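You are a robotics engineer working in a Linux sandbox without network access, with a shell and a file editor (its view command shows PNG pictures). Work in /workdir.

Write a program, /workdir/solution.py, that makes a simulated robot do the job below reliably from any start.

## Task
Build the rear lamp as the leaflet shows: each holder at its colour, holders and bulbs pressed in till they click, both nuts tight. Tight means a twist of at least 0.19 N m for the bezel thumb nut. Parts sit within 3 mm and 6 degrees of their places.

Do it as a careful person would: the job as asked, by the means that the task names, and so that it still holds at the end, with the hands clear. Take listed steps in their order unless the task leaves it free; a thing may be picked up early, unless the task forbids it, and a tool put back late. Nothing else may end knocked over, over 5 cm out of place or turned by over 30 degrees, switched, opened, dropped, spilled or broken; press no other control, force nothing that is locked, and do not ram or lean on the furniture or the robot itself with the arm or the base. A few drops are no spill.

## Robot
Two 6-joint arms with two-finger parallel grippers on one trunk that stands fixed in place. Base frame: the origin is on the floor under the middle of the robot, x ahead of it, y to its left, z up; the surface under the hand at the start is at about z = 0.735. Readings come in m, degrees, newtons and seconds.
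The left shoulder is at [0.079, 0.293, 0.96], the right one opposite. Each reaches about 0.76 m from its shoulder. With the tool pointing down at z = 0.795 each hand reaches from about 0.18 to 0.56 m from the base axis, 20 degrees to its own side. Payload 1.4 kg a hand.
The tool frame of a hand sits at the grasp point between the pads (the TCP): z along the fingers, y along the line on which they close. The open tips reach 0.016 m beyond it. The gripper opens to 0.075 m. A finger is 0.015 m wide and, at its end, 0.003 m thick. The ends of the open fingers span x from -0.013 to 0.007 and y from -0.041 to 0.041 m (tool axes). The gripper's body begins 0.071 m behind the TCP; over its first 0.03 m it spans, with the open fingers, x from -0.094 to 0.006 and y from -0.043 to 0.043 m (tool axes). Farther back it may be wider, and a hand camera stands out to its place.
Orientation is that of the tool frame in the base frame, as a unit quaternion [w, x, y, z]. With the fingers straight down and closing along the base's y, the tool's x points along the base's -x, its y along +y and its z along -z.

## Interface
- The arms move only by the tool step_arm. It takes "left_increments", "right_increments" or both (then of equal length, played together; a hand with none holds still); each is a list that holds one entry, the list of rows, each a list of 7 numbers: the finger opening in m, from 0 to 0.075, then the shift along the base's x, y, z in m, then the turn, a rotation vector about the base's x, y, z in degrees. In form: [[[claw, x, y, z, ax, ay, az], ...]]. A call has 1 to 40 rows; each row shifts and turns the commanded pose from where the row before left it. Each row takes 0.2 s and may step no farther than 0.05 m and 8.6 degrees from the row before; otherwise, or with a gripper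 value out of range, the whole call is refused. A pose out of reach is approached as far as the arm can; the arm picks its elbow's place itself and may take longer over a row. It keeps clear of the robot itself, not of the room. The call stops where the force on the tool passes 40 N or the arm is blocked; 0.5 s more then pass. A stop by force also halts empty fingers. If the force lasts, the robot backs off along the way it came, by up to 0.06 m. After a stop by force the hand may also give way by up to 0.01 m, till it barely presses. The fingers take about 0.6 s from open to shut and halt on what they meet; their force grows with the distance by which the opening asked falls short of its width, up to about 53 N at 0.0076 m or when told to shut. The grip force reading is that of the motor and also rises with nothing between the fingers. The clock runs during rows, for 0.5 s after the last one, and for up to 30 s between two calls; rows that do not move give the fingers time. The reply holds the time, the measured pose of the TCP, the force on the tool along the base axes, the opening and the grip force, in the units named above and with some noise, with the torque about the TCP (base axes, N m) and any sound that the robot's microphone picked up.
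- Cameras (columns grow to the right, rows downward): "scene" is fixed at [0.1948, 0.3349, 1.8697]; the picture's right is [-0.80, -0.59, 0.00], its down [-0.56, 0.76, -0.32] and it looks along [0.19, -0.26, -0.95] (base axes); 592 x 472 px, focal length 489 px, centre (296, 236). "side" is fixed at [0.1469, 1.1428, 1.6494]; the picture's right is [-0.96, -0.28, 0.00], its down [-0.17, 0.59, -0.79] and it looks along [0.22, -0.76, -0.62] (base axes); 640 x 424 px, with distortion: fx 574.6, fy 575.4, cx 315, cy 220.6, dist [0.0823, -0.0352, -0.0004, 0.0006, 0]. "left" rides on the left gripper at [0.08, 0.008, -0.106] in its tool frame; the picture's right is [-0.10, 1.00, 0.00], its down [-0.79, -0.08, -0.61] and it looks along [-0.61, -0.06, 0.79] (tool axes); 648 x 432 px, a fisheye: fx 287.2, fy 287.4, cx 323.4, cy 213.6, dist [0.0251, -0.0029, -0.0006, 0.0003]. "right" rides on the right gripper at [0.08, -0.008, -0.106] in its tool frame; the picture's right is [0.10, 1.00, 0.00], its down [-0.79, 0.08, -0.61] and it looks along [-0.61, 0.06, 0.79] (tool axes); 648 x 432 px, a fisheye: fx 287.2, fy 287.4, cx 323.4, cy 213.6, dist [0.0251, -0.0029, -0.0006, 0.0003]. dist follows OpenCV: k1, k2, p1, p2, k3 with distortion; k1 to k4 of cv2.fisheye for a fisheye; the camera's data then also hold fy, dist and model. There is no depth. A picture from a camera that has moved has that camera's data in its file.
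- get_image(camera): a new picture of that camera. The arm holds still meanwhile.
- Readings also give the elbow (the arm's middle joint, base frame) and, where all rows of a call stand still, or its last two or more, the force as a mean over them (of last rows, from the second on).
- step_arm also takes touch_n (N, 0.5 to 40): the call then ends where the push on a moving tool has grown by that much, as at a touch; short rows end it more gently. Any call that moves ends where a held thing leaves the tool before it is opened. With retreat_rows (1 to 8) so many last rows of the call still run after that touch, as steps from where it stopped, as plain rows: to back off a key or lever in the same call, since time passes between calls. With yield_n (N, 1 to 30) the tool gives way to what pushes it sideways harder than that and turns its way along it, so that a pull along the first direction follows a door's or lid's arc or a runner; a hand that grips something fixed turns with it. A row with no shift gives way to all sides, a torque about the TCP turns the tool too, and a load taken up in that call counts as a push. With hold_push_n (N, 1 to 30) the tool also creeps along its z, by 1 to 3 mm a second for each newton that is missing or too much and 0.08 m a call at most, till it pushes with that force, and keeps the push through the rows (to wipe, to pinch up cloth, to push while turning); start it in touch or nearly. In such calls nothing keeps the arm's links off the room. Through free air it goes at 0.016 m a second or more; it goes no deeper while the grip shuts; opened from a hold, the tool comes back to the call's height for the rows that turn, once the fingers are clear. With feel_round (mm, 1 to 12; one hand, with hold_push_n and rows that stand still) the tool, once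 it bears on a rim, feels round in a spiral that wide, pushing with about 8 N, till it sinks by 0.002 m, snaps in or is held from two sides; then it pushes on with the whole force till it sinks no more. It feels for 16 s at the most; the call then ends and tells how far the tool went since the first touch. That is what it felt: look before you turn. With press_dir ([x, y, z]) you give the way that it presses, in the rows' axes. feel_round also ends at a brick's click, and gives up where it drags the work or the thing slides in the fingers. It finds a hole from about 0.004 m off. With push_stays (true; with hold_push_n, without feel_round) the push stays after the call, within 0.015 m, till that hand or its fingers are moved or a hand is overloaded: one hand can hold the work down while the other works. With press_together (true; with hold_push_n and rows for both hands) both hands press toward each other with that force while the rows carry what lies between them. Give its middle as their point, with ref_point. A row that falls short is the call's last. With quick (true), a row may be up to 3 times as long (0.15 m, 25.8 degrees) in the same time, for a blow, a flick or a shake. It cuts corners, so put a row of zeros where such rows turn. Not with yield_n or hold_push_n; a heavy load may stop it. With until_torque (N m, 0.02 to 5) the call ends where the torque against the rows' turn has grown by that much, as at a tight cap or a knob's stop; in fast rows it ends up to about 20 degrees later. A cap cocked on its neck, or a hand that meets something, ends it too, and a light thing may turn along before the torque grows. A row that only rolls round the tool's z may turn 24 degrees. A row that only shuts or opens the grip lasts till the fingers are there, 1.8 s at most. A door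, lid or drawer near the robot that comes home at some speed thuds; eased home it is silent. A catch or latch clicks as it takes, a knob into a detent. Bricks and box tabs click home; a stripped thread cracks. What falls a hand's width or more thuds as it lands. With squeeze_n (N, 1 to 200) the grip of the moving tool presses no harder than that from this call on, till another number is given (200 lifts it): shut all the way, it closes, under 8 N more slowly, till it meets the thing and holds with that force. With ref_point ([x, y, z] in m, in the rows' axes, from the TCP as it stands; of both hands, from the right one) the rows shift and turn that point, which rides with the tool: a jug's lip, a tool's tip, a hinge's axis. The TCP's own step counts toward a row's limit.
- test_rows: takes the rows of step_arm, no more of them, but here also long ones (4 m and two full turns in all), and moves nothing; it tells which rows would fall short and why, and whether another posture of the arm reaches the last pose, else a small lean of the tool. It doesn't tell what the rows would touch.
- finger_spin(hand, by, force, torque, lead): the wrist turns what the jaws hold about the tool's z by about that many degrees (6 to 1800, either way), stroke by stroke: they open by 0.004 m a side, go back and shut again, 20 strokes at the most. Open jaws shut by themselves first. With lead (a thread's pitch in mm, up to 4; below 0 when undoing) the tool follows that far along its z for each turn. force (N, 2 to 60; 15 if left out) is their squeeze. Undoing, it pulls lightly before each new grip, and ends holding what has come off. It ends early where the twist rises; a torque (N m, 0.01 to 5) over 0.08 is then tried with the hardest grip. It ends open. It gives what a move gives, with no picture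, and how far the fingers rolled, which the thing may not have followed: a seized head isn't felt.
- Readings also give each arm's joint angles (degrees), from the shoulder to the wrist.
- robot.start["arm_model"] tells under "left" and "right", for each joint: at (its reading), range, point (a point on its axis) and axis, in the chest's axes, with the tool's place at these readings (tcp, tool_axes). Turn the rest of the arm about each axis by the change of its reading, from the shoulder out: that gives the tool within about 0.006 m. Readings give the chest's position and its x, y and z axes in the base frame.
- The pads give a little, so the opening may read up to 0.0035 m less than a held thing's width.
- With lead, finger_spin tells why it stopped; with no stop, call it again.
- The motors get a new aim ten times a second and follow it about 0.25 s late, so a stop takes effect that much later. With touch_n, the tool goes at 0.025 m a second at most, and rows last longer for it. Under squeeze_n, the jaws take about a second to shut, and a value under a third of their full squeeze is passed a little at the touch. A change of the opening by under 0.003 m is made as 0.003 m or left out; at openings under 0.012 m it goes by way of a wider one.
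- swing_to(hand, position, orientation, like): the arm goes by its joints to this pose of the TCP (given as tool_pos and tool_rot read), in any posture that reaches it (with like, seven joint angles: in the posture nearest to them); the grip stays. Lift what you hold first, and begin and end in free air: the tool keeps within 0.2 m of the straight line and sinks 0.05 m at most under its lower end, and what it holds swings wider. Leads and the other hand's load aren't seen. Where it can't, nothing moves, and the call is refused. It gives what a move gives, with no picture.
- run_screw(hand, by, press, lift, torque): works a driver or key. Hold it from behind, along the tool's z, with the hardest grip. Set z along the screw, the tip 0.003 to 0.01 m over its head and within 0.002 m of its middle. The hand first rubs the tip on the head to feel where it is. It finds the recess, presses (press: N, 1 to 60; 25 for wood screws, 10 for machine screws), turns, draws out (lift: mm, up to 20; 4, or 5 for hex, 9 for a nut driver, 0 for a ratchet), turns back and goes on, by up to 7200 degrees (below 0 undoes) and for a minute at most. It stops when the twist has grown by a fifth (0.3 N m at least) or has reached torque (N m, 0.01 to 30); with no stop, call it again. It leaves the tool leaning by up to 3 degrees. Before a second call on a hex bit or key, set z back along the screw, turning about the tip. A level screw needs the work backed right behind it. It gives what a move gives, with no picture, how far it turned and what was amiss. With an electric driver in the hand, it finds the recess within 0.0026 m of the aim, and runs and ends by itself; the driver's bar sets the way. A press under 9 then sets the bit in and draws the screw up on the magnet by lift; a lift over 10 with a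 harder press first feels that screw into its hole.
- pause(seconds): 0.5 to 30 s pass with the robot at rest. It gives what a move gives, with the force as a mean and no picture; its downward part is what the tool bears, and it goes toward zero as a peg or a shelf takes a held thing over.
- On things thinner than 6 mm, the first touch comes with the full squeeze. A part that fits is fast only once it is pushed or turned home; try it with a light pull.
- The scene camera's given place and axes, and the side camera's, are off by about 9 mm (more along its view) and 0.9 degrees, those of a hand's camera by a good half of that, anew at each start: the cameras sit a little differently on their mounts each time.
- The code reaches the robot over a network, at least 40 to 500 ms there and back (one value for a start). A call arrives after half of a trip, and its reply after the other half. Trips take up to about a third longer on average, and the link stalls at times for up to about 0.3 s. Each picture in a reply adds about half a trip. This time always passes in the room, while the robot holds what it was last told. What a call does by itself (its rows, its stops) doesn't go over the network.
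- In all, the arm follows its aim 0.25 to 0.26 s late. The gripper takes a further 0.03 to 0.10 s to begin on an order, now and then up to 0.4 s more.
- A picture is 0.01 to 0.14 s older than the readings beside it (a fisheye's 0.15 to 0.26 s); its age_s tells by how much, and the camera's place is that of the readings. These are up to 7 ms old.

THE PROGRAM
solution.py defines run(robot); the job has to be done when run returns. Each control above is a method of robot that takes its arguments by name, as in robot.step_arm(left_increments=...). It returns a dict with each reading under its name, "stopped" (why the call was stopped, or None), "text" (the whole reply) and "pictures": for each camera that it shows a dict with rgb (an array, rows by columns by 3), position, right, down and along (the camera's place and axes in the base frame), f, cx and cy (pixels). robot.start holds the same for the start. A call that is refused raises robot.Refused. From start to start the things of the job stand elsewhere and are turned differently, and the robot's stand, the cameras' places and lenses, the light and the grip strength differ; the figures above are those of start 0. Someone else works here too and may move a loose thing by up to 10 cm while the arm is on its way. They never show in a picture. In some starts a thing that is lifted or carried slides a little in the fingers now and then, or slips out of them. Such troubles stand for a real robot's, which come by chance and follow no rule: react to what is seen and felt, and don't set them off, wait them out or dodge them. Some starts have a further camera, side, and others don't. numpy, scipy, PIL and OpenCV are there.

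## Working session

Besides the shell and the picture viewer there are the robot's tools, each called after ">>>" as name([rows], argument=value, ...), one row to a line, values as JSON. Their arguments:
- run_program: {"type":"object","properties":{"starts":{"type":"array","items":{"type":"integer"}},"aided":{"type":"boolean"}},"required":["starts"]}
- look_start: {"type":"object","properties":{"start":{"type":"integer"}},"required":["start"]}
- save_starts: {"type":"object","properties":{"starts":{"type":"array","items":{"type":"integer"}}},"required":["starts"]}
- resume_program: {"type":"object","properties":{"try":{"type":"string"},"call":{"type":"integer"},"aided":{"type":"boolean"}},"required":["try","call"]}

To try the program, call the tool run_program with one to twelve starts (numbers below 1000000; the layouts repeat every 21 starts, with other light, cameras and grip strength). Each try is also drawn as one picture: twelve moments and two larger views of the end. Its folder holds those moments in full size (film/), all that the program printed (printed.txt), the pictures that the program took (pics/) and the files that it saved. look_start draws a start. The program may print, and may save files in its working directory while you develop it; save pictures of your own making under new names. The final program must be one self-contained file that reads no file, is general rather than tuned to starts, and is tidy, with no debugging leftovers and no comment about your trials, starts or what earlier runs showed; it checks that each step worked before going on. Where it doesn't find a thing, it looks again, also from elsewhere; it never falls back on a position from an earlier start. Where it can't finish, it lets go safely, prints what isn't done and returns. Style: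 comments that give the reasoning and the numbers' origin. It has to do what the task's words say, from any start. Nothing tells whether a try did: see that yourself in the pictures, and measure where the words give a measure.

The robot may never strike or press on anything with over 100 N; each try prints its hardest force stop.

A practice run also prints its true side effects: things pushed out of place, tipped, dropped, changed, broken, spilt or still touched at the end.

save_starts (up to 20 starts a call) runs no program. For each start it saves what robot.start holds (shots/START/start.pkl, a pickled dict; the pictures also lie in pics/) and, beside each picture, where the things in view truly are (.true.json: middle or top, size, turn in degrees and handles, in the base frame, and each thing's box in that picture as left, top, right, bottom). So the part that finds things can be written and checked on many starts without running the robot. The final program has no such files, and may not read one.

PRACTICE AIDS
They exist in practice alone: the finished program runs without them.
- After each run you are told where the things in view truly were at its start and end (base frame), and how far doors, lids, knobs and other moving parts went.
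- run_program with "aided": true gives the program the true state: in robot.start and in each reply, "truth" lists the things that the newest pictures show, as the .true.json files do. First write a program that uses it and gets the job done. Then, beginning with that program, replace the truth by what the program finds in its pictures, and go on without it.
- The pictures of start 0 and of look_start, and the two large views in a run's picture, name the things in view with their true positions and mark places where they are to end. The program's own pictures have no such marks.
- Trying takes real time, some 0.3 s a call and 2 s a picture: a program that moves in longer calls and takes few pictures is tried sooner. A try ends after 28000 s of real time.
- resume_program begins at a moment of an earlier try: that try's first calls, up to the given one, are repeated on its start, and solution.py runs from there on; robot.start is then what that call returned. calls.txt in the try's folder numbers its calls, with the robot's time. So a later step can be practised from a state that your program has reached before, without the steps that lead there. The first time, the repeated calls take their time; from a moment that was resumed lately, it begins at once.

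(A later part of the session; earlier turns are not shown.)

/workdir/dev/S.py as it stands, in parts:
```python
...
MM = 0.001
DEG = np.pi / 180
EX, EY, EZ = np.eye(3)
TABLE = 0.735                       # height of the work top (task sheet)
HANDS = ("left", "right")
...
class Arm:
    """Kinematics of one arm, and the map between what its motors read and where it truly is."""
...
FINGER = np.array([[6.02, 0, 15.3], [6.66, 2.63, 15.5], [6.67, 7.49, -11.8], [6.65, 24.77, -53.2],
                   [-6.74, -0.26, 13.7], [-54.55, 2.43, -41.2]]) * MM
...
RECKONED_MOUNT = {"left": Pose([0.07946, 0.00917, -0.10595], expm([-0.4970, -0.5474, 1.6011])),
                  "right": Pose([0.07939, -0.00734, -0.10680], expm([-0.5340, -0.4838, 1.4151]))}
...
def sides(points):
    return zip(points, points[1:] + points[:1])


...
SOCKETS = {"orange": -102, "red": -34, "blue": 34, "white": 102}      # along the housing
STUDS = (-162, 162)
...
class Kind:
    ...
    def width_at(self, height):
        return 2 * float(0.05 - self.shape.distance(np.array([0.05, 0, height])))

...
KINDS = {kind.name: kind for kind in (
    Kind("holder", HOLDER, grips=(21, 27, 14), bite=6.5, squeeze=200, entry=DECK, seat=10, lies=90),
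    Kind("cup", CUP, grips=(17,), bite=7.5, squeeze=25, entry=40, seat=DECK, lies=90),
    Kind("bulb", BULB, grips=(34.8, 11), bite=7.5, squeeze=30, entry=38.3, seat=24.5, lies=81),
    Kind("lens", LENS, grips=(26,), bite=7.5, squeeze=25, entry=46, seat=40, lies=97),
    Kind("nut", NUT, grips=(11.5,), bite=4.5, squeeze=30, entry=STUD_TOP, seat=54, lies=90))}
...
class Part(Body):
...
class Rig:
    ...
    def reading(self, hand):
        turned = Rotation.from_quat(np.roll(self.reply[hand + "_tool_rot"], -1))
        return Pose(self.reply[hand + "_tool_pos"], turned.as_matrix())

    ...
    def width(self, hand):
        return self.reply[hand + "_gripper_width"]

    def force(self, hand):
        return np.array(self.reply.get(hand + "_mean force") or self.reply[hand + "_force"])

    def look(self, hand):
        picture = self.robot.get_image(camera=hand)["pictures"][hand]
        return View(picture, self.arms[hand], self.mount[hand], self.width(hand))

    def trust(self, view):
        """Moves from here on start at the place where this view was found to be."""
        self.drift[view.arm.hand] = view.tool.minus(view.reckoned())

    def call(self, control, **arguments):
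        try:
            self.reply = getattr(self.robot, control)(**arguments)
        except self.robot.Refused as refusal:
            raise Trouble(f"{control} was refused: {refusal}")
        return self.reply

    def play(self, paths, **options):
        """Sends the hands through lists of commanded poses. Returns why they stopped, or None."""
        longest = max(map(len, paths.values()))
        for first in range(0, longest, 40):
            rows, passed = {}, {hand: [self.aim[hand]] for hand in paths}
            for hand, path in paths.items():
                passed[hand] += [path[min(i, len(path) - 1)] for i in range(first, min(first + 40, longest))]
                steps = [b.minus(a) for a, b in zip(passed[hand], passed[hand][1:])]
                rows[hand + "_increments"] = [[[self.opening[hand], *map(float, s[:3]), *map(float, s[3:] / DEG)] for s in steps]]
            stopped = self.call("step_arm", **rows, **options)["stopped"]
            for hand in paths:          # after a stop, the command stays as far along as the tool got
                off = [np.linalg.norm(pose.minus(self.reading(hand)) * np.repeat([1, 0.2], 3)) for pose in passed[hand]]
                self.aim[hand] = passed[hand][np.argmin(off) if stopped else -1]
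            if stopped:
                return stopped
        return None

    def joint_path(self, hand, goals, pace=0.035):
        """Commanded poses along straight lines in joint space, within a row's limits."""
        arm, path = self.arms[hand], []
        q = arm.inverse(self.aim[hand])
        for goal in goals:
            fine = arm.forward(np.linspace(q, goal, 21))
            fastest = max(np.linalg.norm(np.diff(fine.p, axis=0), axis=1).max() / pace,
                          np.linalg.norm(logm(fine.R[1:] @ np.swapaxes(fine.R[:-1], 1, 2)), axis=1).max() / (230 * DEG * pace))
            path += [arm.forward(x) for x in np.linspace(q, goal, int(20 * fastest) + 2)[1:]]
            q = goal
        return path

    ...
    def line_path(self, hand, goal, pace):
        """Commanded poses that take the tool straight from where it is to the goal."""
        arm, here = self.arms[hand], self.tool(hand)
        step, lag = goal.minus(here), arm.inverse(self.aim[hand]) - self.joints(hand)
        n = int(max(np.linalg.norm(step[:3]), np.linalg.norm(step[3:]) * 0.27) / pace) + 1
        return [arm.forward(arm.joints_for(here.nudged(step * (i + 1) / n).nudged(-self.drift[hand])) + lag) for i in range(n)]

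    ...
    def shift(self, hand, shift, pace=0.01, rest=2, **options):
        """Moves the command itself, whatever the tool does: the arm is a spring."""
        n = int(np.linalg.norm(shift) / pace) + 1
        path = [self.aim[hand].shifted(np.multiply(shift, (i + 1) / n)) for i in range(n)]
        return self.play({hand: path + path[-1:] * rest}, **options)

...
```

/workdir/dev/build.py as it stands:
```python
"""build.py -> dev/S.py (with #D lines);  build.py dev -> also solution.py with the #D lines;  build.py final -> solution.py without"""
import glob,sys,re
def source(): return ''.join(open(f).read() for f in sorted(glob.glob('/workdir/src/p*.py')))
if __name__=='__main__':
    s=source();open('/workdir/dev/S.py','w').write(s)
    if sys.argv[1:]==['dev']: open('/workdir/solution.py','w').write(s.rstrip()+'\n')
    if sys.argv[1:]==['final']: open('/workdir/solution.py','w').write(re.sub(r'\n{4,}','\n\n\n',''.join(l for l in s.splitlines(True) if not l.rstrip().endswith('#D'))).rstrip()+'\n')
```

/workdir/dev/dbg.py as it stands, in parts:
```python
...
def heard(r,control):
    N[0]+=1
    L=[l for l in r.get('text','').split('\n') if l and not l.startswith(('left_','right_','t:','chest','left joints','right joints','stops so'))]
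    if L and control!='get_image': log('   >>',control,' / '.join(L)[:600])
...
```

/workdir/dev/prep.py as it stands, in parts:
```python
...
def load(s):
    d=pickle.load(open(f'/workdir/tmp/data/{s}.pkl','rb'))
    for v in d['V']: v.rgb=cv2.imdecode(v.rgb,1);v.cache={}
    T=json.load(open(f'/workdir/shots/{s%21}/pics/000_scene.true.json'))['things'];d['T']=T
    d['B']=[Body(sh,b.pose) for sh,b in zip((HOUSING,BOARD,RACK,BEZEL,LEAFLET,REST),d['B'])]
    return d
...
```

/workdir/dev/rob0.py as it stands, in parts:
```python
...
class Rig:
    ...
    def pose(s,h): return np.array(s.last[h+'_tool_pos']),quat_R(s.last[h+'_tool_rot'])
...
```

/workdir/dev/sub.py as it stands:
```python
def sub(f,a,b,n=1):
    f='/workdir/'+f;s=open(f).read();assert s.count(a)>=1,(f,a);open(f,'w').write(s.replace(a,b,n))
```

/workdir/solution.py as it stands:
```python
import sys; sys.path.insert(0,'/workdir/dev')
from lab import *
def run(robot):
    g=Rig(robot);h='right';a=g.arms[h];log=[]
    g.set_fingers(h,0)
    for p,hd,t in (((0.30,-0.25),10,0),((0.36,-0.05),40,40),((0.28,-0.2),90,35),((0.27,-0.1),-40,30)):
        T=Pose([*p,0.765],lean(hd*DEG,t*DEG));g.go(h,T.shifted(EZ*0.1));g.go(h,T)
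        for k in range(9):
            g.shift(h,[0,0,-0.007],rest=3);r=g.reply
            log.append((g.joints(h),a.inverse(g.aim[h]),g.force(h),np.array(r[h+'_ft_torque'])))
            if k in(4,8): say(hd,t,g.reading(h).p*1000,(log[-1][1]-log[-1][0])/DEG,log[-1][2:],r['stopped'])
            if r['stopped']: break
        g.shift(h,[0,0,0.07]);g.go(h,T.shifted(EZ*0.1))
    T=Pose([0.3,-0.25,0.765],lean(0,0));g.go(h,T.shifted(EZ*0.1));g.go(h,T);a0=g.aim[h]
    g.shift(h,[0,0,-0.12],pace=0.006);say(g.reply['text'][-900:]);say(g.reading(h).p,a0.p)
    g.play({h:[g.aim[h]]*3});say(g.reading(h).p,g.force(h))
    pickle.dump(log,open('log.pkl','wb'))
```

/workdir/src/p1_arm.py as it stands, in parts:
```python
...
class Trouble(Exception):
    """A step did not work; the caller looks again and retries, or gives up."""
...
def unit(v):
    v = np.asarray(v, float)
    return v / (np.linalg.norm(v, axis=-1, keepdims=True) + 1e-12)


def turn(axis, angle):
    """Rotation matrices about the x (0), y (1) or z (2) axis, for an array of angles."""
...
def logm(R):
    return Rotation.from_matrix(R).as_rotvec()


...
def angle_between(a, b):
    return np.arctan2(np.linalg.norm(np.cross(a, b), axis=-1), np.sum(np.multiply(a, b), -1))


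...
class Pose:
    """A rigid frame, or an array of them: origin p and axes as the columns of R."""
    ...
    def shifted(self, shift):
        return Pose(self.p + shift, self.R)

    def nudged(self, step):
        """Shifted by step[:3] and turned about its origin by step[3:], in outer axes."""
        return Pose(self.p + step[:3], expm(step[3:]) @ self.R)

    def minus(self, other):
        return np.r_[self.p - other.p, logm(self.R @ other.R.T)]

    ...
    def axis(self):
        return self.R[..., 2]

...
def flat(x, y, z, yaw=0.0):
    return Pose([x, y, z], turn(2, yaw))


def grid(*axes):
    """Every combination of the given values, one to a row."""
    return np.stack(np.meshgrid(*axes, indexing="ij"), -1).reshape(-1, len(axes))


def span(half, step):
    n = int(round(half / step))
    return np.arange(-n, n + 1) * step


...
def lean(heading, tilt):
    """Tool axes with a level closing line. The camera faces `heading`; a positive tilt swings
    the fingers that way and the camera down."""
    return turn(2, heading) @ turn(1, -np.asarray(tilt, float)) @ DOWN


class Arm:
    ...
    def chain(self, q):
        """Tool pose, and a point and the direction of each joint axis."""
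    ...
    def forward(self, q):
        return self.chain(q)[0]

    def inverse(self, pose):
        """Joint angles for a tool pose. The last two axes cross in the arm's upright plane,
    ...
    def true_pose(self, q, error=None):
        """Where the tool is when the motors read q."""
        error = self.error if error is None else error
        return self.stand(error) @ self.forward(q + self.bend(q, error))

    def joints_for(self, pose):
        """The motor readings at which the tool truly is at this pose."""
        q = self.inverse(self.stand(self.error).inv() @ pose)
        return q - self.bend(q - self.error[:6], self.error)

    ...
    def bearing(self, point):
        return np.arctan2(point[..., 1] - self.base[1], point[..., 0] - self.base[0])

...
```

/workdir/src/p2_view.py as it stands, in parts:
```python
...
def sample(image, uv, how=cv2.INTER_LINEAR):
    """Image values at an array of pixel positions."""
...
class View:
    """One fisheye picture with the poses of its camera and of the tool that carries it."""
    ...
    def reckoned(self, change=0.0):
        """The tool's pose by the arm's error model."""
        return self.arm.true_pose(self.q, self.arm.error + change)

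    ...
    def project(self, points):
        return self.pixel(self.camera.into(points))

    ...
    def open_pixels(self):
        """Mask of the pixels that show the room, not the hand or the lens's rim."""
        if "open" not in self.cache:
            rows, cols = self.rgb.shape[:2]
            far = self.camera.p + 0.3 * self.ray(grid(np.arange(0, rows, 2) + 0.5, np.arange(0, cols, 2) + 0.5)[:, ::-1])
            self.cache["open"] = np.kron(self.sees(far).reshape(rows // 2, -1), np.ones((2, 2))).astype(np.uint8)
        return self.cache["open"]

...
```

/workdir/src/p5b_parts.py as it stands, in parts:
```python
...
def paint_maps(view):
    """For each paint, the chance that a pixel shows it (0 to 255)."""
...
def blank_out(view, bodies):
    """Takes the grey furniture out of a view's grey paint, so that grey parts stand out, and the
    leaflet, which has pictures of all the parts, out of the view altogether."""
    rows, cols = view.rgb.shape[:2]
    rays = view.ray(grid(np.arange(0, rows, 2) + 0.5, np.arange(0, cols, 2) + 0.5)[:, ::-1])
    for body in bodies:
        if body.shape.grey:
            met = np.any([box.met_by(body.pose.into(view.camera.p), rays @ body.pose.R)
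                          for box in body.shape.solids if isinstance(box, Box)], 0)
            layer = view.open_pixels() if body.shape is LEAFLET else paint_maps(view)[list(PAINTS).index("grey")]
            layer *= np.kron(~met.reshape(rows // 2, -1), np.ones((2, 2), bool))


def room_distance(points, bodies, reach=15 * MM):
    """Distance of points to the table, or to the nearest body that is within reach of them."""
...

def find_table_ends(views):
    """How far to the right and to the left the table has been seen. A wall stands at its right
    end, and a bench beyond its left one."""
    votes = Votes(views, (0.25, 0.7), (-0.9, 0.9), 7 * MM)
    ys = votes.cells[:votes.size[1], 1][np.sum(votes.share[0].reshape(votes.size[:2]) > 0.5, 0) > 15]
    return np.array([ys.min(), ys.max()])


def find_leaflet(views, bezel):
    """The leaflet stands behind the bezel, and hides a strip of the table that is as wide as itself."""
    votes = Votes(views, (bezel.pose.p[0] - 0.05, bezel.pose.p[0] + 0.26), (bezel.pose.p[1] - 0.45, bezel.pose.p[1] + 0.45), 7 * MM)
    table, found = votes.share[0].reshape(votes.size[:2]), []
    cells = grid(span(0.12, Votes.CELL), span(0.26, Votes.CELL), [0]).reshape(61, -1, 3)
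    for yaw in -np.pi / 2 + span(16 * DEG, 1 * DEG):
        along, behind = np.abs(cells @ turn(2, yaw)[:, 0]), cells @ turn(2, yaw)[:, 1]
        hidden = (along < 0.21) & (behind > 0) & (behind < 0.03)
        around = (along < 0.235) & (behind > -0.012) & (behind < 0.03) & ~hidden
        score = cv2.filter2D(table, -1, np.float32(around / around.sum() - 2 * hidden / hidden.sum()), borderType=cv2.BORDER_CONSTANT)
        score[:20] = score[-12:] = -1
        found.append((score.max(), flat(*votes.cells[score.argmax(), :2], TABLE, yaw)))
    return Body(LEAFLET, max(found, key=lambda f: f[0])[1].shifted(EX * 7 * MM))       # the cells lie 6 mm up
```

```bash
cd /workdir/dev && python3 - <<'E'
from sub import sub
s=open('../src/p5b_parts.py').read()
a=s.index('def find_table_ends');b=s.index('def find_leaflet(')
s=s[:a]+'''def find_table_ends(views):
    """How far to the right and to the left the table has been seen. A wall stands at its right
    end, and a bench beyond its left one."""
    ys = span(0.95, 4 * MM)
    cells, table = grid(np.arange(0.25, 0.7, 0.01), ys, [TABLE]), False
    for view in views:
        uv = view.project(cells)
        table |= (sample(paint_maps(view)[0] * view.open_pixels(), uv) > 200) & (np.linalg.norm(cells - view.camera.p, axis=1) < 0.7)
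    ys = ys[table.reshape(-1, len(ys)).mean(0) > 0.25]
    return np.array([ys.min(), ys.max()])


'''+s[b:]
open('../src/p5b_parts.py','w').write(s)
E
cat > ../src/p6_rig.py <<'E'
# ----------------------------------------------------------------------------------------------
# Moving. Poses are true ones; the arm's model turns them into what the motors have to read.
# ----------------------------------------------------------------------------------------------

WIDE = 0.075
STIFFNESS = np.array([80, 80, 80, 10, 10, 10])      # of the joints, N m per rad: their lag under a known push


class Rig:
    def __init__(self, robot):
        self.robot, self.reply, self.clicks = robot, robot.start, 0
        self.arms = {hand: Arm(hand) for hand in HANDS}
        self.mount = dict(RECKONED_MOUNT)
        self.aim = {hand: self.reading(hand) for hand in HANDS}       # the commanded poses
        self.drift = {hand: np.zeros(6) for hand in HANDS}            # the model's error just here
        self.opening = {hand: WIDE for hand in HANDS}

    def reading(self, hand):
        turned = Rotation.from_quat(np.roll(self.reply[hand + "_tool_rot"], -1))
        return Pose(self.reply[hand + "_tool_pos"], turned.as_matrix())

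    def joints(self, hand):
        return self.arms[hand].inverse(self.reading(hand))

    def tool(self, hand):
        return self.arms[hand].true_pose(self.joints(hand)).nudged(self.drift[hand])

    def width(self, hand):
        return self.reply[hand + "_gripper_width"]

    def force(self, hand):
        return np.array(self.reply.get(hand + "_mean force") or self.reply[hand + "_force"])

    def look(self, hand):
        """A picture is older than its pose, so it only counts once the arm has come to rest."""
        for _ in range(3):
            before = self.reading(hand)
            picture = self.call("get_image", camera=hand)["pictures"][hand]
            if np.linalg.norm(self.reading(hand).p - before.p) < 0.4 * MM:
                break
            log("still moving", self.reading(hand).minus(before) / s6)   #D
        return View(picture, self.arms[hand], self.mount[hand], self.width(hand))

    def trust(self, view):
        """Moves from here on start at the place where this view was found to be."""
        self.drift[view.arm.hand] = view.tool.minus(view.reckoned())

    def call(self, control, **arguments):
        try:
            reply = getattr(self.robot, control)(**arguments)
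        except self.robot.Refused as refusal:
            raise Trouble(f"{control} was refused: {refusal}")
        dbg.heard(reply, control)   #D
        self.reply = {**{key: value for key, value in self.reply.items() if "mean" not in key}, **reply}
        self.clicks += sum(line.startswith("heard") and ("snap" in line or "click" in line) for line in reply["text"].split("\n"))
        return reply

    def play(self, paths, **options):
        """Sends the hands through lists of commanded poses. Returns why they stopped, or None."""
        longest = max(map(len, paths.values()))
        for first in range(0, longest, 40):
            rows, passed = {}, {hand: [self.aim[hand]] for hand in paths}
            for hand, path in paths.items():
                passed[hand] += [path[min(i, len(path) - 1)] for i in range(first, min(first + 40, longest))]
                steps = [b.minus(a) for a, b in zip(passed[hand], passed[hand][1:])]
                rows[hand + "_increments"] = [[[self.opening[hand], *map(float, s[:3]), *map(float, s[3:] / DEG)] for s in steps]]
            stopped = self.call("step_arm", **rows, **options)["stopped"]
            for hand in paths:          # a stop sets the command back to where the tool is
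                self.aim[hand] = self.reading(hand) if stopped else passed[hand][-1]
            if stopped:
                return stopped
        return None

    def joint_path(self, hand, goals, pace=0.035):
        """Commanded poses along straight lines in joint space, within a row's limits."""
        arm, path = self.arms[hand], []
        q = arm.inverse(self.aim[hand])
        for goal in goals:
            fine = arm.forward(np.linspace(q, goal, 21))
            fastest = max(np.linalg.norm(np.diff(fine.p, axis=0), axis=1).max() / pace,
                          np.linalg.norm(logm(fine.R[1:] @ np.swapaxes(fine.R[:-1], 1, 2)), axis=1).max() / (230 * DEG * pace))
            path += [arm.forward(x) for x in np.linspace(q, goal, int(20 * fastest) + 2)[1:]]
            path, q = path + path[-1:], goal           # a row of rest keeps the lagging arm from cutting the corner
        return path

    def go(self, hand, *poses, pace=0.035):
        """A move through free air."""
        arm = self.arms[hand]
        self.drift[hand] = np.zeros(6)
        if np.linalg.norm(self.aim[hand].p - self.reading(hand).p) > 12 * MM and np.linalg.norm(self.force(hand)) < 4:
            log("aim lost", hand, self.aim[hand].minus(self.reading(hand)) / s6)   #D
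            self.aim[hand] = self.reading(hand)        # nothing pushes on the tool, so the command is where it is
        path = self.joint_path(hand, [arm.joints_for(pose) for pose in poses], pace)
        stopped = self.play({hand: path + path[-1:]})
        if stopped:
            raise Trouble(f"a move was stopped ({stopped})")

    def line_path(self, hand, goal, pace):
        """Commanded poses that take the tool straight from where it is to the goal."""
        arm, here = self.arms[hand], self.tool(hand)
        step, lag = goal.minus(here), arm.inverse(self.aim[hand]) - self.joints(hand)
        n = int(max(np.linalg.norm(step[:3]), np.linalg.norm(step[3:]) * 0.27) / pace) + 1
        return [arm.forward(arm.joints_for(here.nudged(step * (i + 1) / n).nudged(-self.drift[hand])) + lag) for i in range(n)]

    def line(self, hand, goal, pace=0.01, **options):
        path = self.line_path(hand, goal, pace)
        return self.play({hand: path + path[-1:]}, **options)

    def shift(self, hand, shift, pace=0.01, **options):
        """Moves the command itself, whatever the tool does: the arm is a spring."""
        n = int(np.linalg.norm(shift) / pace) + 1
        path = [self.aim[hand].shifted(np.multiply(shift, (i + 1) / n)) for i in range(n)]
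        return self.play({hand: path + path[-1:] * 2}, **options)

    def pushing(self, hand, pose, force, point):
        """The command at which the tool, held at this pose, pushes with this force at this point."""
        arm = self.arms[hand]
        q = arm.joints_for(pose.nudged(-self.drift[hand]))
        _, pivots, axes = arm.chain(q)
        return arm.forward(q + np.sum(axes * np.cross(point - pivots, force), -1) / STIFFNESS)

    def set_fingers(self, hand, opening, **options):
        self.opening[hand] = float(np.clip(opening, 0, WIDE))
        self.play({hand: [self.aim[hand]] * 3}, **options)


E
cat > ../src/p7_plan.py <<'E'
# ----------------------------------------------------------------------------------------------
# Planning: what the hand would touch, ways through the room, places to look from, and grips
# ----------------------------------------------------------------------------------------------

TIP = FINGER[1, 2]


def hand_balls(opening):
    """Centres (tool frame) and radii of balls that cover the hand. The margin that they
    include grows from nothing at the fingertips to 5 mm at the body."""
    balls = []
    for z in (15.5, 13, 9, 4, -1, -6, -12, -19, -27, -36, -46, -58):
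        back = np.interp(-z, [-15.5, -13.7, 41.2, 66], [-5.5, -6.7, -54.6, -77])
        thick = np.interp(-z, [-15.5, 11.8, 53.2, 66], [2.7, 7.5, 24.8, 30])
        radius, step = np.interp(-z, [-6, 6, 50], [0, 1, 4]), np.interp(-z, [-6, 50], [4.5, 12])
        balls += [(x, side * (opening / 2 / MM + y), z, radius) for side in (-1, 1)
                  for x in np.linspace(back, 6.7, int((6.7 - back) / step) + 2) for y in np.linspace(0, thick, int(thick / 12) + 2)]
    balls += [(x, y, -78, 17) for x, y in grid(np.linspace(-82, -6, 5), np.linspace(-38, 38, 5))]
    balls += [(x, y, -108, 32) for x, y in grid([-68, -20], [-26, 26])]
    balls += [(80, 0, -106, 29), (50, 0, -125, 20), (22, 0, -125, 20), (-44, 0, -160, 55)]      # camera, its stalk, wrist
    balls = np.array(balls) * MM
    return balls[:, :3], balls[:, 3]


class Room:
    """Everything that the arms have to keep clear of."""
    DECK_EDGE, DECK_TOP = 0.17, 0.87          # the robot's own deck juts over the table's front edge

    def __init__(self):
        self.bodies, self.ends = [], np.array([-0.55, 0.55])

    def others(self, *without):
        return [body for body in self.bodies if body not in without]

    def distance(self, points, without=(), reach=15 * MM):
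        x, y, z = np.moveaxis(points, -1, 0)
        walls = np.minimum(np.minimum(y - self.ends[0], self.ends[1] + 0.03 - y), np.maximum(x - self.DECK_EDGE, z - self.DECK_TOP))
        return np.minimum(walls, room_distance(points, self.others(*without), reach))

    def clearance(self, arm, poses, opening, load=(), without=()):
        """How near hand, forearm and load (points in the tool frame) come to anything at each pose."""
        centres, radii = hand_balls(opening)
        joints = arm.chain(arm.joints_for(poses))[1]
        points = np.concatenate([poses.out(np.r_[centres, np.reshape(load, (-1, 3))]), joints[:, 2:4], joints[:, 2:4].mean(1, keepdims=True)], 1)
        radii = np.r_[radii, np.zeros(len(load)), [0.055] * 3]
        return np.minimum((self.distance(points, without, radii + 20 * MM) - radii).min(-1), 20 * MM)

    def strain(self, arm, poses, opening, without=()):
        """What speaks against each pose (about 1 for a small flaw): little clearance, a joint
        near its limit, a leaning tool. Infinite where it is out of reach or something is in the way."""
        slack, tilt, side = arm.slack(poses) / DEG, np.arccos(np.clip(-poses.axis[:, 2], -1, 1)) / DEG, np.abs(poses.R[:, 2, 1])
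        cost = np.where((slack > 0) & (tilt < 66) & (side < 0.67), np.maximum(2 - slack / 7, 0) ** 2 + (tilt / 45) ** 2 + 3 * side, np.inf)
        some = np.isfinite(cost)
        if some.any():
            cost[some] += tightness(self.clearance(arm, poses[some], opening, without=without))
        return cost


def tightness(gap):
    return np.where(gap > -1.5 * MM, np.maximum(2 - gap / (2 * MM), 0) ** 2, np.inf)


def lowest(poses, opening, load=()):
    """Height over the table of the lowest point of hand and load."""
    centres, radii = hand_balls(opening)
    return (poses.out(np.r_[centres, np.reshape(load, (-1, 3))])[..., 2] - np.r_[radii, np.zeros(len(load))]).min(-1) - TABLE


def stack(poses):
    return Pose([pose.p for pose in poses], [pose.R for pose in poses])


OVER_PARTS = 65 * MM            # clears every loose part, also one that has been moved unseen


def route(room, arm, start, goal, opening, load=()):
    """Poses that lead clear from start to goal: up, across, and down, as low as will do."""
    ends = stack([start, goal])
    low, need = lowest(ends, opening, load), min(15 * MM, room.clearance(arm, ends, opening, load).min() - 2 * MM)
    for height, pull in sorted(grid(OVER_PARTS + np.array([0, 0.03, 0.06, 0.1, 0.15]), [0, 0.015, 0.05, 0.12]).tolist(), key=sum):
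        inward = unit((arm.base - ends.p) * [1, 1, 0]) * np.clip(arm.distance(ends.p) - 0.27, 0, pull)[:, None]
        raised = ends.shifted(EZ * np.maximum(height - low, 0)[:, None] + inward)
        stops = stack([start, raised[0], raised[1], goal])
        if arm.slack(raised).min() < min(0, arm.slack(ends).min() - 1e-3):
            continue
        q = arm.joints_for(stops)
        legs = [arm.true_pose(np.linspace(a, b, int(np.abs(b - a).max() / (2.5 * DEG)) + 4)) for a, b in zip(q, q[1:])]
        if lowest(legs[1], opening, load).min() > OVER_PARTS - 10 * MM and all(room.clearance(arm, leg, opening, load).min() > need for leg in legs):
            return [stops[i] for i in (1, 2, 3) if i == 3 or np.abs(q[i] - q[i - 1]).max() > 0.2 * DEG and (i == 1 or np.abs(q[3] - q[2]).max() > 0.2 * DEG)]
    raise Trouble("there is no clear way for the arm")


def viewpoints(room, arm, point, count):
    """Tool poses from which the camera sees the point from near by and from different sides."""
    heading, tilt, sight, distance = grid(arm.bearing(point) + span(100 * DEG, 25 * DEG), np.arange(-20, 56, 15) * DEG,
                                          np.array([10, 24, 42]) * DEG, [0.18, 0.21, 0.26]).T
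    R = lean(heading, tilt)
    toward = -(R @ turn(1, -sight))[..., 2]                # sight: angle from the fingers' direction, away from the camera
    poses = Pose(point + toward * distance[:, None] - R @ RECKONED_MOUNT[arm.hand].p, R)
    cost = distance / 0.05 + (sight > 0.6) + np.abs(heading - arm.bearing(point)) * 0.4 + np.maximum(0.75 - toward[:, 2], 0) * 10
    usable = (arm.slack(poses) > 12 * DEG) & (lowest(poses, WIDE) > OVER_PARTS + 5 * MM)
    if usable.any():
        usable[usable] = room.clearance(arm, poses[usable], WIDE) > 18 * MM
    cost, chosen = np.where(usable, cost, np.inf), []
    while len(chosen) < count and np.isfinite(cost.min()):
        chosen.append(cost.argmin())
        cost += 5 * np.exp(-(angle_between(toward, toward[chosen[-1]]) / (30 * DEG)) ** 2)
        cost[chosen[-1]] = np.inf
    return [poses[k] for k in sorted(chosen, key=lambda k: heading[k])]


def way_out(pose):
    """The direction, as near upward as can be, in which open fingers slide off what is between them."""
    return unit(EZ - pose.R[..., 1] * pose.R[..., 2, 1, None])


def grips(point, bite, headings, leans):
    """Tool poses (body frame) that close on a point, with the fingertips `bite` beyond it."""
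    R = lean(*grid(headings, leans).T)
    return Pose(point - R[..., 2] * (TIP - bite), R)


def taking(room, arm, body, holds, width):
    """The cost of taking the body with each of the holds, and the opening to come with."""
    poses, options = body.pose @ holds, []
    for play in (11 * MM, 7 * MM, 4 * MM):
        options.append(room.strain(arm, poses, min(width + play, WIDE)))
    cost, some = np.min(options, 0), np.isfinite(np.min(options, 0))
    if some.any():
        cost[some] += tightness(room.clearance(arm, poses[some], width, without=[body]) + 2 * MM)
    return cost, np.minimum(width + np.array([11, 7, 4])[np.argmin(options, 0)] * MM, WIDE)


def way_is_clear(room, arm, pose, opening, without=()):
    """Whether the hand can come down to this pose, no nearer to anything than it is at the end."""
    poses = stack([pose.shifted(way_out(pose) * rise * MM) for rise in (0, 4, 8, 13, 19, 26, 34, 43, 55)])
    gap = room.clearance(arm, poses, opening, without=without)
    return gap.min() > min(gap[0], 3 * MM) - 1 * MM and arm.slack(poses).min() > -1e-9


def placing(room, arm, places, hold, width, without=(), extra=0):
    """The best of the places (poses of the body) for a hand with this hold, and its cost."""
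    poses = places @ hold
    cost = room.strain(arm, poses, min(width + LET_GO, WIDE), without) + extra
    for k in np.argsort(cost)[:6]:
        if np.isfinite(cost[k]) and way_is_clear(room, arm, poses[k], min(width + LET_GO, WIDE), without):
            return cost[k], places[k]
    return np.inf, None


LET_GO = 8 * MM                 # by this much the fingers open to leave a part
SPINS = np.arange(-180, 180, 15) * DEG


def spun(pose):
    """A round part's pose, turned every way about its axis."""
    return pose @ Pose(np.zeros((len(SPINS), 3)), turn(2, SPINS))


def free_spot(room, arms, without=()):
    """A bare place on the table that these arms reach easily."""
    spots = grid(np.arange(0.25, 0.5, 0.015), span(0.48, 0.015), [TABLE + 0.005])
    free = np.min([body.distance(spots) for body in room.others(*without)] + [spots[:, 1] - room.ends[0] - 0.08], 0)
    far = np.max([np.abs(arm.distance(spots) - 0.31) for arm in arms], 0)
    return spots[np.argmin(np.maximum(0.09 - free, 0) ** 2 * 4 + far ** 2 + (free < 0.04))] - EZ * 0.005


class Move:
    """One pick and place of a part: the hand, its hold and opening, and where the part goes."""

    def __init__(self, cost, hand, hold, width, opening, places, purpose):
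        self.cost, self.hand, self.hold, self.width, self.opening = cost, hand, hold, width, opening
        self.places, self.purpose = places, purpose


# The most that the tool may lean while a part goes home: presses need the force in line with the
# wrist, and a nut is turned about the tool's z. A bulb can also be stood loosely in its holder.
MOST_LEAN = {"holder": 11 * DEG, "bulb": 11 * DEG, "cup": 46 * DEG, "lens": 46 * DEG, "nut": 0.1 * DEG}


def plan_move(room, arms, part, seat):
    """The best next move for a part: to its seat if one hold serves at both ends, else to a bare
    place on the table, standing if it can, where it can be taken anew."""
    kind, best = part.kind, Move(np.inf, *[None] * 6)
    part.pose = Pose(part.pose.p, turn(2, np.arctan2(*part.pose.axis[1::-1])) @ turn(1, np.arccos(np.clip(part.pose.axis[2], -1, 1))))
    leans, headings = np.arange(-180, 180, 5) * DEG, np.arange(0, 360, 10) * DEG
    finishers = [arm for arm in arms if arm.slack(spun(seat) @ grips(EZ * kind.grips[0], kind.bite, [0], [0])[0]).max() > 5 * DEG]
    if not finishers:
        raise Trouble("the lamp is out of reach")
    styles = [(0, kind.grips[0], kind.bite), (1, kind.grips[0], 3 * MM)] + [(1.5, height, 4.5 * MM) for height in kind.grips[1:]]
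    for arm in sorted(arms, key=lambda arm: arm.distance(part.pose.p)):
        spot = free_spot(room, [arm, arm if arm in finishers else finishers[0]], [part])
        for odd, height, bite in styles:
            if odd >= best.cost:
                continue
            holds, width = grips(EZ * height, bite, headings, leans), kind.width_at(height)
            cost, opening = taking(room, arm, part, holds, width)
            cost, tried = (cost + odd).reshape(len(headings), len(leans)), 0
            for j in np.argsort(cost.min(0)):
                usable = [i * len(leans) + j for i in np.argsort(cost[:, j])[:4] if cost[i, j] < best.cost]
                k = next((k for k in usable if way_is_clear(room, arm, part.pose @ holds[k], opening[k])), None)
                if k is None:
                    continue
                hold = grips(EZ * height, bite, [0], [leans[j]])[0]
                for purpose, price, places, extra in destinations(arm, kind, seat, spot, leans[j], height):
                    if cost.flat[k] + price < best.cost:
                        total = cost.flat[k] + price + placing(room, arm, places, hold, width, [part], extra)[0]
                        if total < best.cost:
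                            best = Move(total, arm.hand, holds[k], width, opening[k], places, purpose)
    if best.hand is None:
        raise Trouble(f"the fingers cannot get at the {part}")
    return best


def destinations(arm, kind, seat, spot, leaning, height):
    """Where a hold with this lean can bring a part: purpose, its price, the poses, their own prices."""
    if height == kind.grips[0] and abs(leaning) < MOST_LEAN[kind.name]:
        yield "home", abs(leaning), spun(seat), 0
    elif height == kind.grips[0] and kind.name == "bulb" and abs(leaning) < 66 * DEG:
        yield "loose", 1.5 + (leaning < 0), spun(seat), 0       # leaning backward, the globe hides the holder
    if kind.name != "bulb" and abs(leaning) < 66 * DEG:
        yield "stand", 2.5, spun(Pose(spot)), 0
    if abs(leaning) > 25 * DEG:
        R = turn(2, SPINS) @ turn(1, np.sign(leaning) * kind.lies)
        middles = spot + EZ * -((kind.skin - kind.middle) @ R[0, 2]).min()
        places = Pose(middles - R @ kind.middle, R)
        after = Pose(places.p, lean(np.arctan2(R[:, 1, 2], R[:, 0, 2]), -35 * DEG))       # the hold that will stand it up
        yield "lay", 5.5, places, np.where(arm.slack(after) > 8 * DEG, 0, 4)


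E
python3 build.py
cat > w1.py <<'E'
from prep import *
for s in [int(a) for a in sys.argv[1:]]:
    d=load(s);F,_=pickle.load(open(f'../tmp/data/F{s}.pkl','rb'));F=[Part(p.sort,p.pose) for p in F];V=d['V'];B=d['B'];arms=list(d['g'].arms.values())
    room=Room();room.ends=find_table_ends(V[:8]+V[9:11]+V[14:22]+V[23:25]);room.bodies=B+F;H=B[0];H.pose=flat(0.30,0,TABLE,np.sign(H.pose.yaw)*np.pi/2)
    out=[f'{s} {(room.ends-[B[2].pose.p[1],B[1].pose.p[1]])*1000}'];t=time.time()
    for name in KINDS:
        if name=='nut': room.bodies.remove(B[3])
        for x,p in zip(STUDS if name=='nut' else SOCKETS.values(),[p for p in F if p.sort[0]==name]):
            seat=H.pose@flat(x*MM,0,p.kind.seat)
            try:
                m=plan_move(room,arms,p,seat);T=p.pose@m.hold;al=np.arctan2(m.hold.axis[0]*m.hold.R[1,1]-m.hold.axis[1]*m.hold.R[0,1],-m.hold.axis[2])/DEG
                gap=room.clearance(d['g'].arms[m.hand],stack([T]),m.opening)[0]*1000
                if m.cost>1.2: out.append(f'{name[0]} {m.purpose[:2]} c{m.cost:.1f} a{al:.0f} t{np.arccos(-T.axis[2])/DEG:.0f} g{gap:.1f}')
            except Trouble as e: out.append(f'{name.upper()} FAIL {p.sort[1]}')
            p.pose=seat
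    print(' | '.join(out),round(time.time()-t),flush=True)
E
export OMP_NUM_THREADS=1 OPENBLAS_NUM_THREADS=1; (python3 w1.py 106 107 108 109 110 111 112 113 114 115 116 > ../tmp/a.txt &  python3 w1.py 117 118 119 120 121 122 123 124 125 126 > ../tmp/b.txt; wait); cat ../tmp/a.txt ../tmp/b.txt
```

```text
106 [-322.38  320.32] | h la c5.5 a90 t0 g4.4 | h la c7.4 a105 t19 g3.3 | h la c5.5 a95 t5 g4.4 | c st c7.4 a50 t50 g1.9 | BULB FAIL clear | n la c7.7 a70 t25 g1.4 6
107 [-318.61  342.54] | h st c5.4 a-45 t43 g3.9 | h la c7.8 a90 t20 g3.5 | b la c7.9 a-65 t16 g3.2 | b lo c7.9 a45 t32 g1.1 | l ho c1.4 a30 t31 g5.2 6
108 [-323.03  320.63] | h la c5.6 a95 t5 g3.4 | h la c5.5 a90 t3 g5.6 | b la c7.5 a95 t17 g3.1 | b la c6.8 a80 t16 g2.6 | l ho c2.0 a40 t28 g5.2 | n st c4.0 a35 t37 g3.1 6
109 [-320.83  322.28] | h la c7.0 a90 t2 g3.6 | h la c5.5 a90 t3 g4.4 | b lo c4.2 a-40 t40 g3.4 | b la c8.7 a-75 t5 g1.5 | l ho c1.5 a30 t31 g5.2 | l ho c2.4 a40 t42 g5.2 5
110 [-320.58  318.21] | h la c5.5 a90 t2 g5.2 | h la c6.5 a90 t2 g2.0 | h la c5.5 a90 t3 g4.0 | c ho c1.4 a30 t30 g5.0 | b la c11.1 a-100 t28 g0.7 | l ho c2.0 a40 t31 g5.2 6
111 [-319.48  323.28] | h la c6.5 a90 t2 g2.0 | b la c6.2 a90 t11 g2.4 | b lo c3.7 a-35 t34 g5.6 | l ho c2.8 a45 t46 g5.4 | n st c8.1 a40 t43 g1.0 5
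112 [-319.36  319.47] | h st c5.5 a-45 t44 g4.4 | h la c5.5 a-95 t6 g5.6 | h la c21.7 a95 t40 g-0.8 | b la c7.0 a-80 t2 g4.6 | n st c2.9 a-15 t12 g5.6 | n st c2.9 a20 t12 g3.4 6
113 [-318.6   321.14] | h st c4.9 a50 t38 g2.6 | h la c5.5 a-90 t1 g4.6 | b lo c7.3 a-50 t33 g1.3 | b la c7.0 a115 t20 g3.0 | b lo c5.2 a60 t24 g3.4 | n ho c2.4 a-0 t7 g4.3 6
114 [-333.92  316.43] | h la c5.5 a-95 t2 g3.6 | b lo c4.3 a-45 t34 g3.0 | l ho c1.9 a35 t36 g5.2 | l st c9.7 a50 t51 g0.5 4
115 [-318.95  319.95] | h st c4.8 a50 t41 g3.0 | h st c4.4 a-45 t40 g3.6 | c ho c2.3 a40 t40 g5.0 | b la c8.1 a80 t1 g2.9 | n st c3.6 a30 t33 g3.5 | n la c5.9 a80 t25 g3.7 6
116 [-320.57  340.41] | h st c4.7 a50 t39 g3.0 | h st c5.4 a-45 t43 g4.1 | h la c5.5 a-90 t1 g4.3 | b la c6.8 a100 t16 g5.6 | l ho c4.1 a45 t46 g5.4 | l ho c2.3 a40 t30 g5.2 | n st c2.8 a15 t18 g4.9 | n st c4.3 a30 t35 g2.4 6
117 [-322.68  320.01] | h st c5.5 a-45 t43 g1.9 | h st c5.4 a-45 t43 g4.3 | b la c6.4 a90 t8 g2.2 | b la c7.3 a95 t12 g3.4 | l ho c1.5 a35 t24 g5.2 | l ho c2.5 a45 t34 g5.4 | l ho c2.3 a40 t41 g5.2 | n st c3.2 a25 t27 g3.9 6
118 [-324.21  318.58] | h st c5.4 a-45 t44 g4.0 | h la c5.8 a100 t8 g3.4 | h la c5.5 a90 t2 g4.4 | b la c8.1 a90 t8 g1.5 | b la c5.6 a90 t7 g4.3 | b la c5.8 a-80 t3 g3.0 | b lo c4.7 a-25 t34 g3.6 | l ho c1.8 a35 t36 g5.2 | l ho c2.1 a40 t29 g5.2 | n st c3.0 a20 t24 g5.0 | n st c3.0 a20 t24 g3.7 8
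119 [-322.22  320.56] | h la c7.8 a-95 t20 g3.7 | h la c5.5 a85 t2 g3.7 | b lo c5.2 a-45 t38 g3.7 | b la c5.8 a90 t8 g3.1 | b lo c2.7 a40 t29 g5.4 | l ho c1.7 a35 t26 g5.2 | l ho c2.3 a40 t41 g5.2 | n st c4.4 a-10 t31 g2.0 7
120 [-319.85  318.8 ] | h la c5.5 a95 t6 g5.6 | h st c5.1 a-45 t44 g2.4 | b lo c3.8 a60 t21 g2.9 | b ho c7.4 a-10 t47 g0.2 | n st c3.8 a35 t38 g4.3 6
121 [-317.46  325.39] | h st c6.6 a-45 t47 g4.5 | h st c4.3 a45 t14 g3.0 | h la c9.1 a85 t20 g1.7 | c ho c1.8 a35 t35 g5.0 | b lo c9.1 a50 t34 g0.0 | b la c10.2 a85 t4 g0.2 | b la c6.8 a100 t17 g4.2 | l ho c1.9 a35 t25 g5.2 | n st c3.5 a15 t24 g2.5 7
122 [-320.5  318.2] | h st c5.1 a50 t38 g2.3 | b lo c5.3 a-45 t36 g1.9 | b la c5.6 a90 t7 g4.7 | l ho c2.3 a40 t42 g5.2 | n st c3.4 a30 t32 g5.0 5
123 [-321.45  314.16] | h la c8.1 a90 t10 g2.0 | h la c5.5 a95 t6 g4.0 | h la c5.5 a95 t6 g3.7 | b lo c6.0 a-50 t33 g3.1 | l ho c2.1 a35 t36 g5.2 | l ho c2.4 a40 t31 g5.2 | n st c2.8 a20 t12 g3.6 8
124 [-318.73  318.07] | h st c5.4 a-45 t43 g2.0 | h st c4.9 a-45 t42 g2.5 | b lo c6.3 a65 t19 g2.0 | b la c7.0 a-80 t2 g3.6 | b lo c3.8 a40 t41 g3.7 | n st c3.5 a30 t32 g3.8 | n st c5.3 a-15 t16 g2.0 6
125 [-317.8   320.07] | h la c9.2 a105 t19 g1.3 | b la c8.7 a-80 t20 g2.0 | BULB FAIL clear | l ho c1.4 a30 t30 g5.2 | l ho c1.5 a30 t20 g5.2 | n la c5.8 a75 t21 g5.6 4
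126 [-318.25  320.39] | h la c5.5 a-90 t1 g4.6 | h la c5.5 a90 t1 g4.8 | h la c7.6 a-85 t10 g2.6 | b la c7.6 a-80 t1 g2.5 | b la c7.0 a-80 t1 g4.3 | l ho c1.8 a35 t36 g5.2 | n st c3.2 a25 t26 g3.8 7
```

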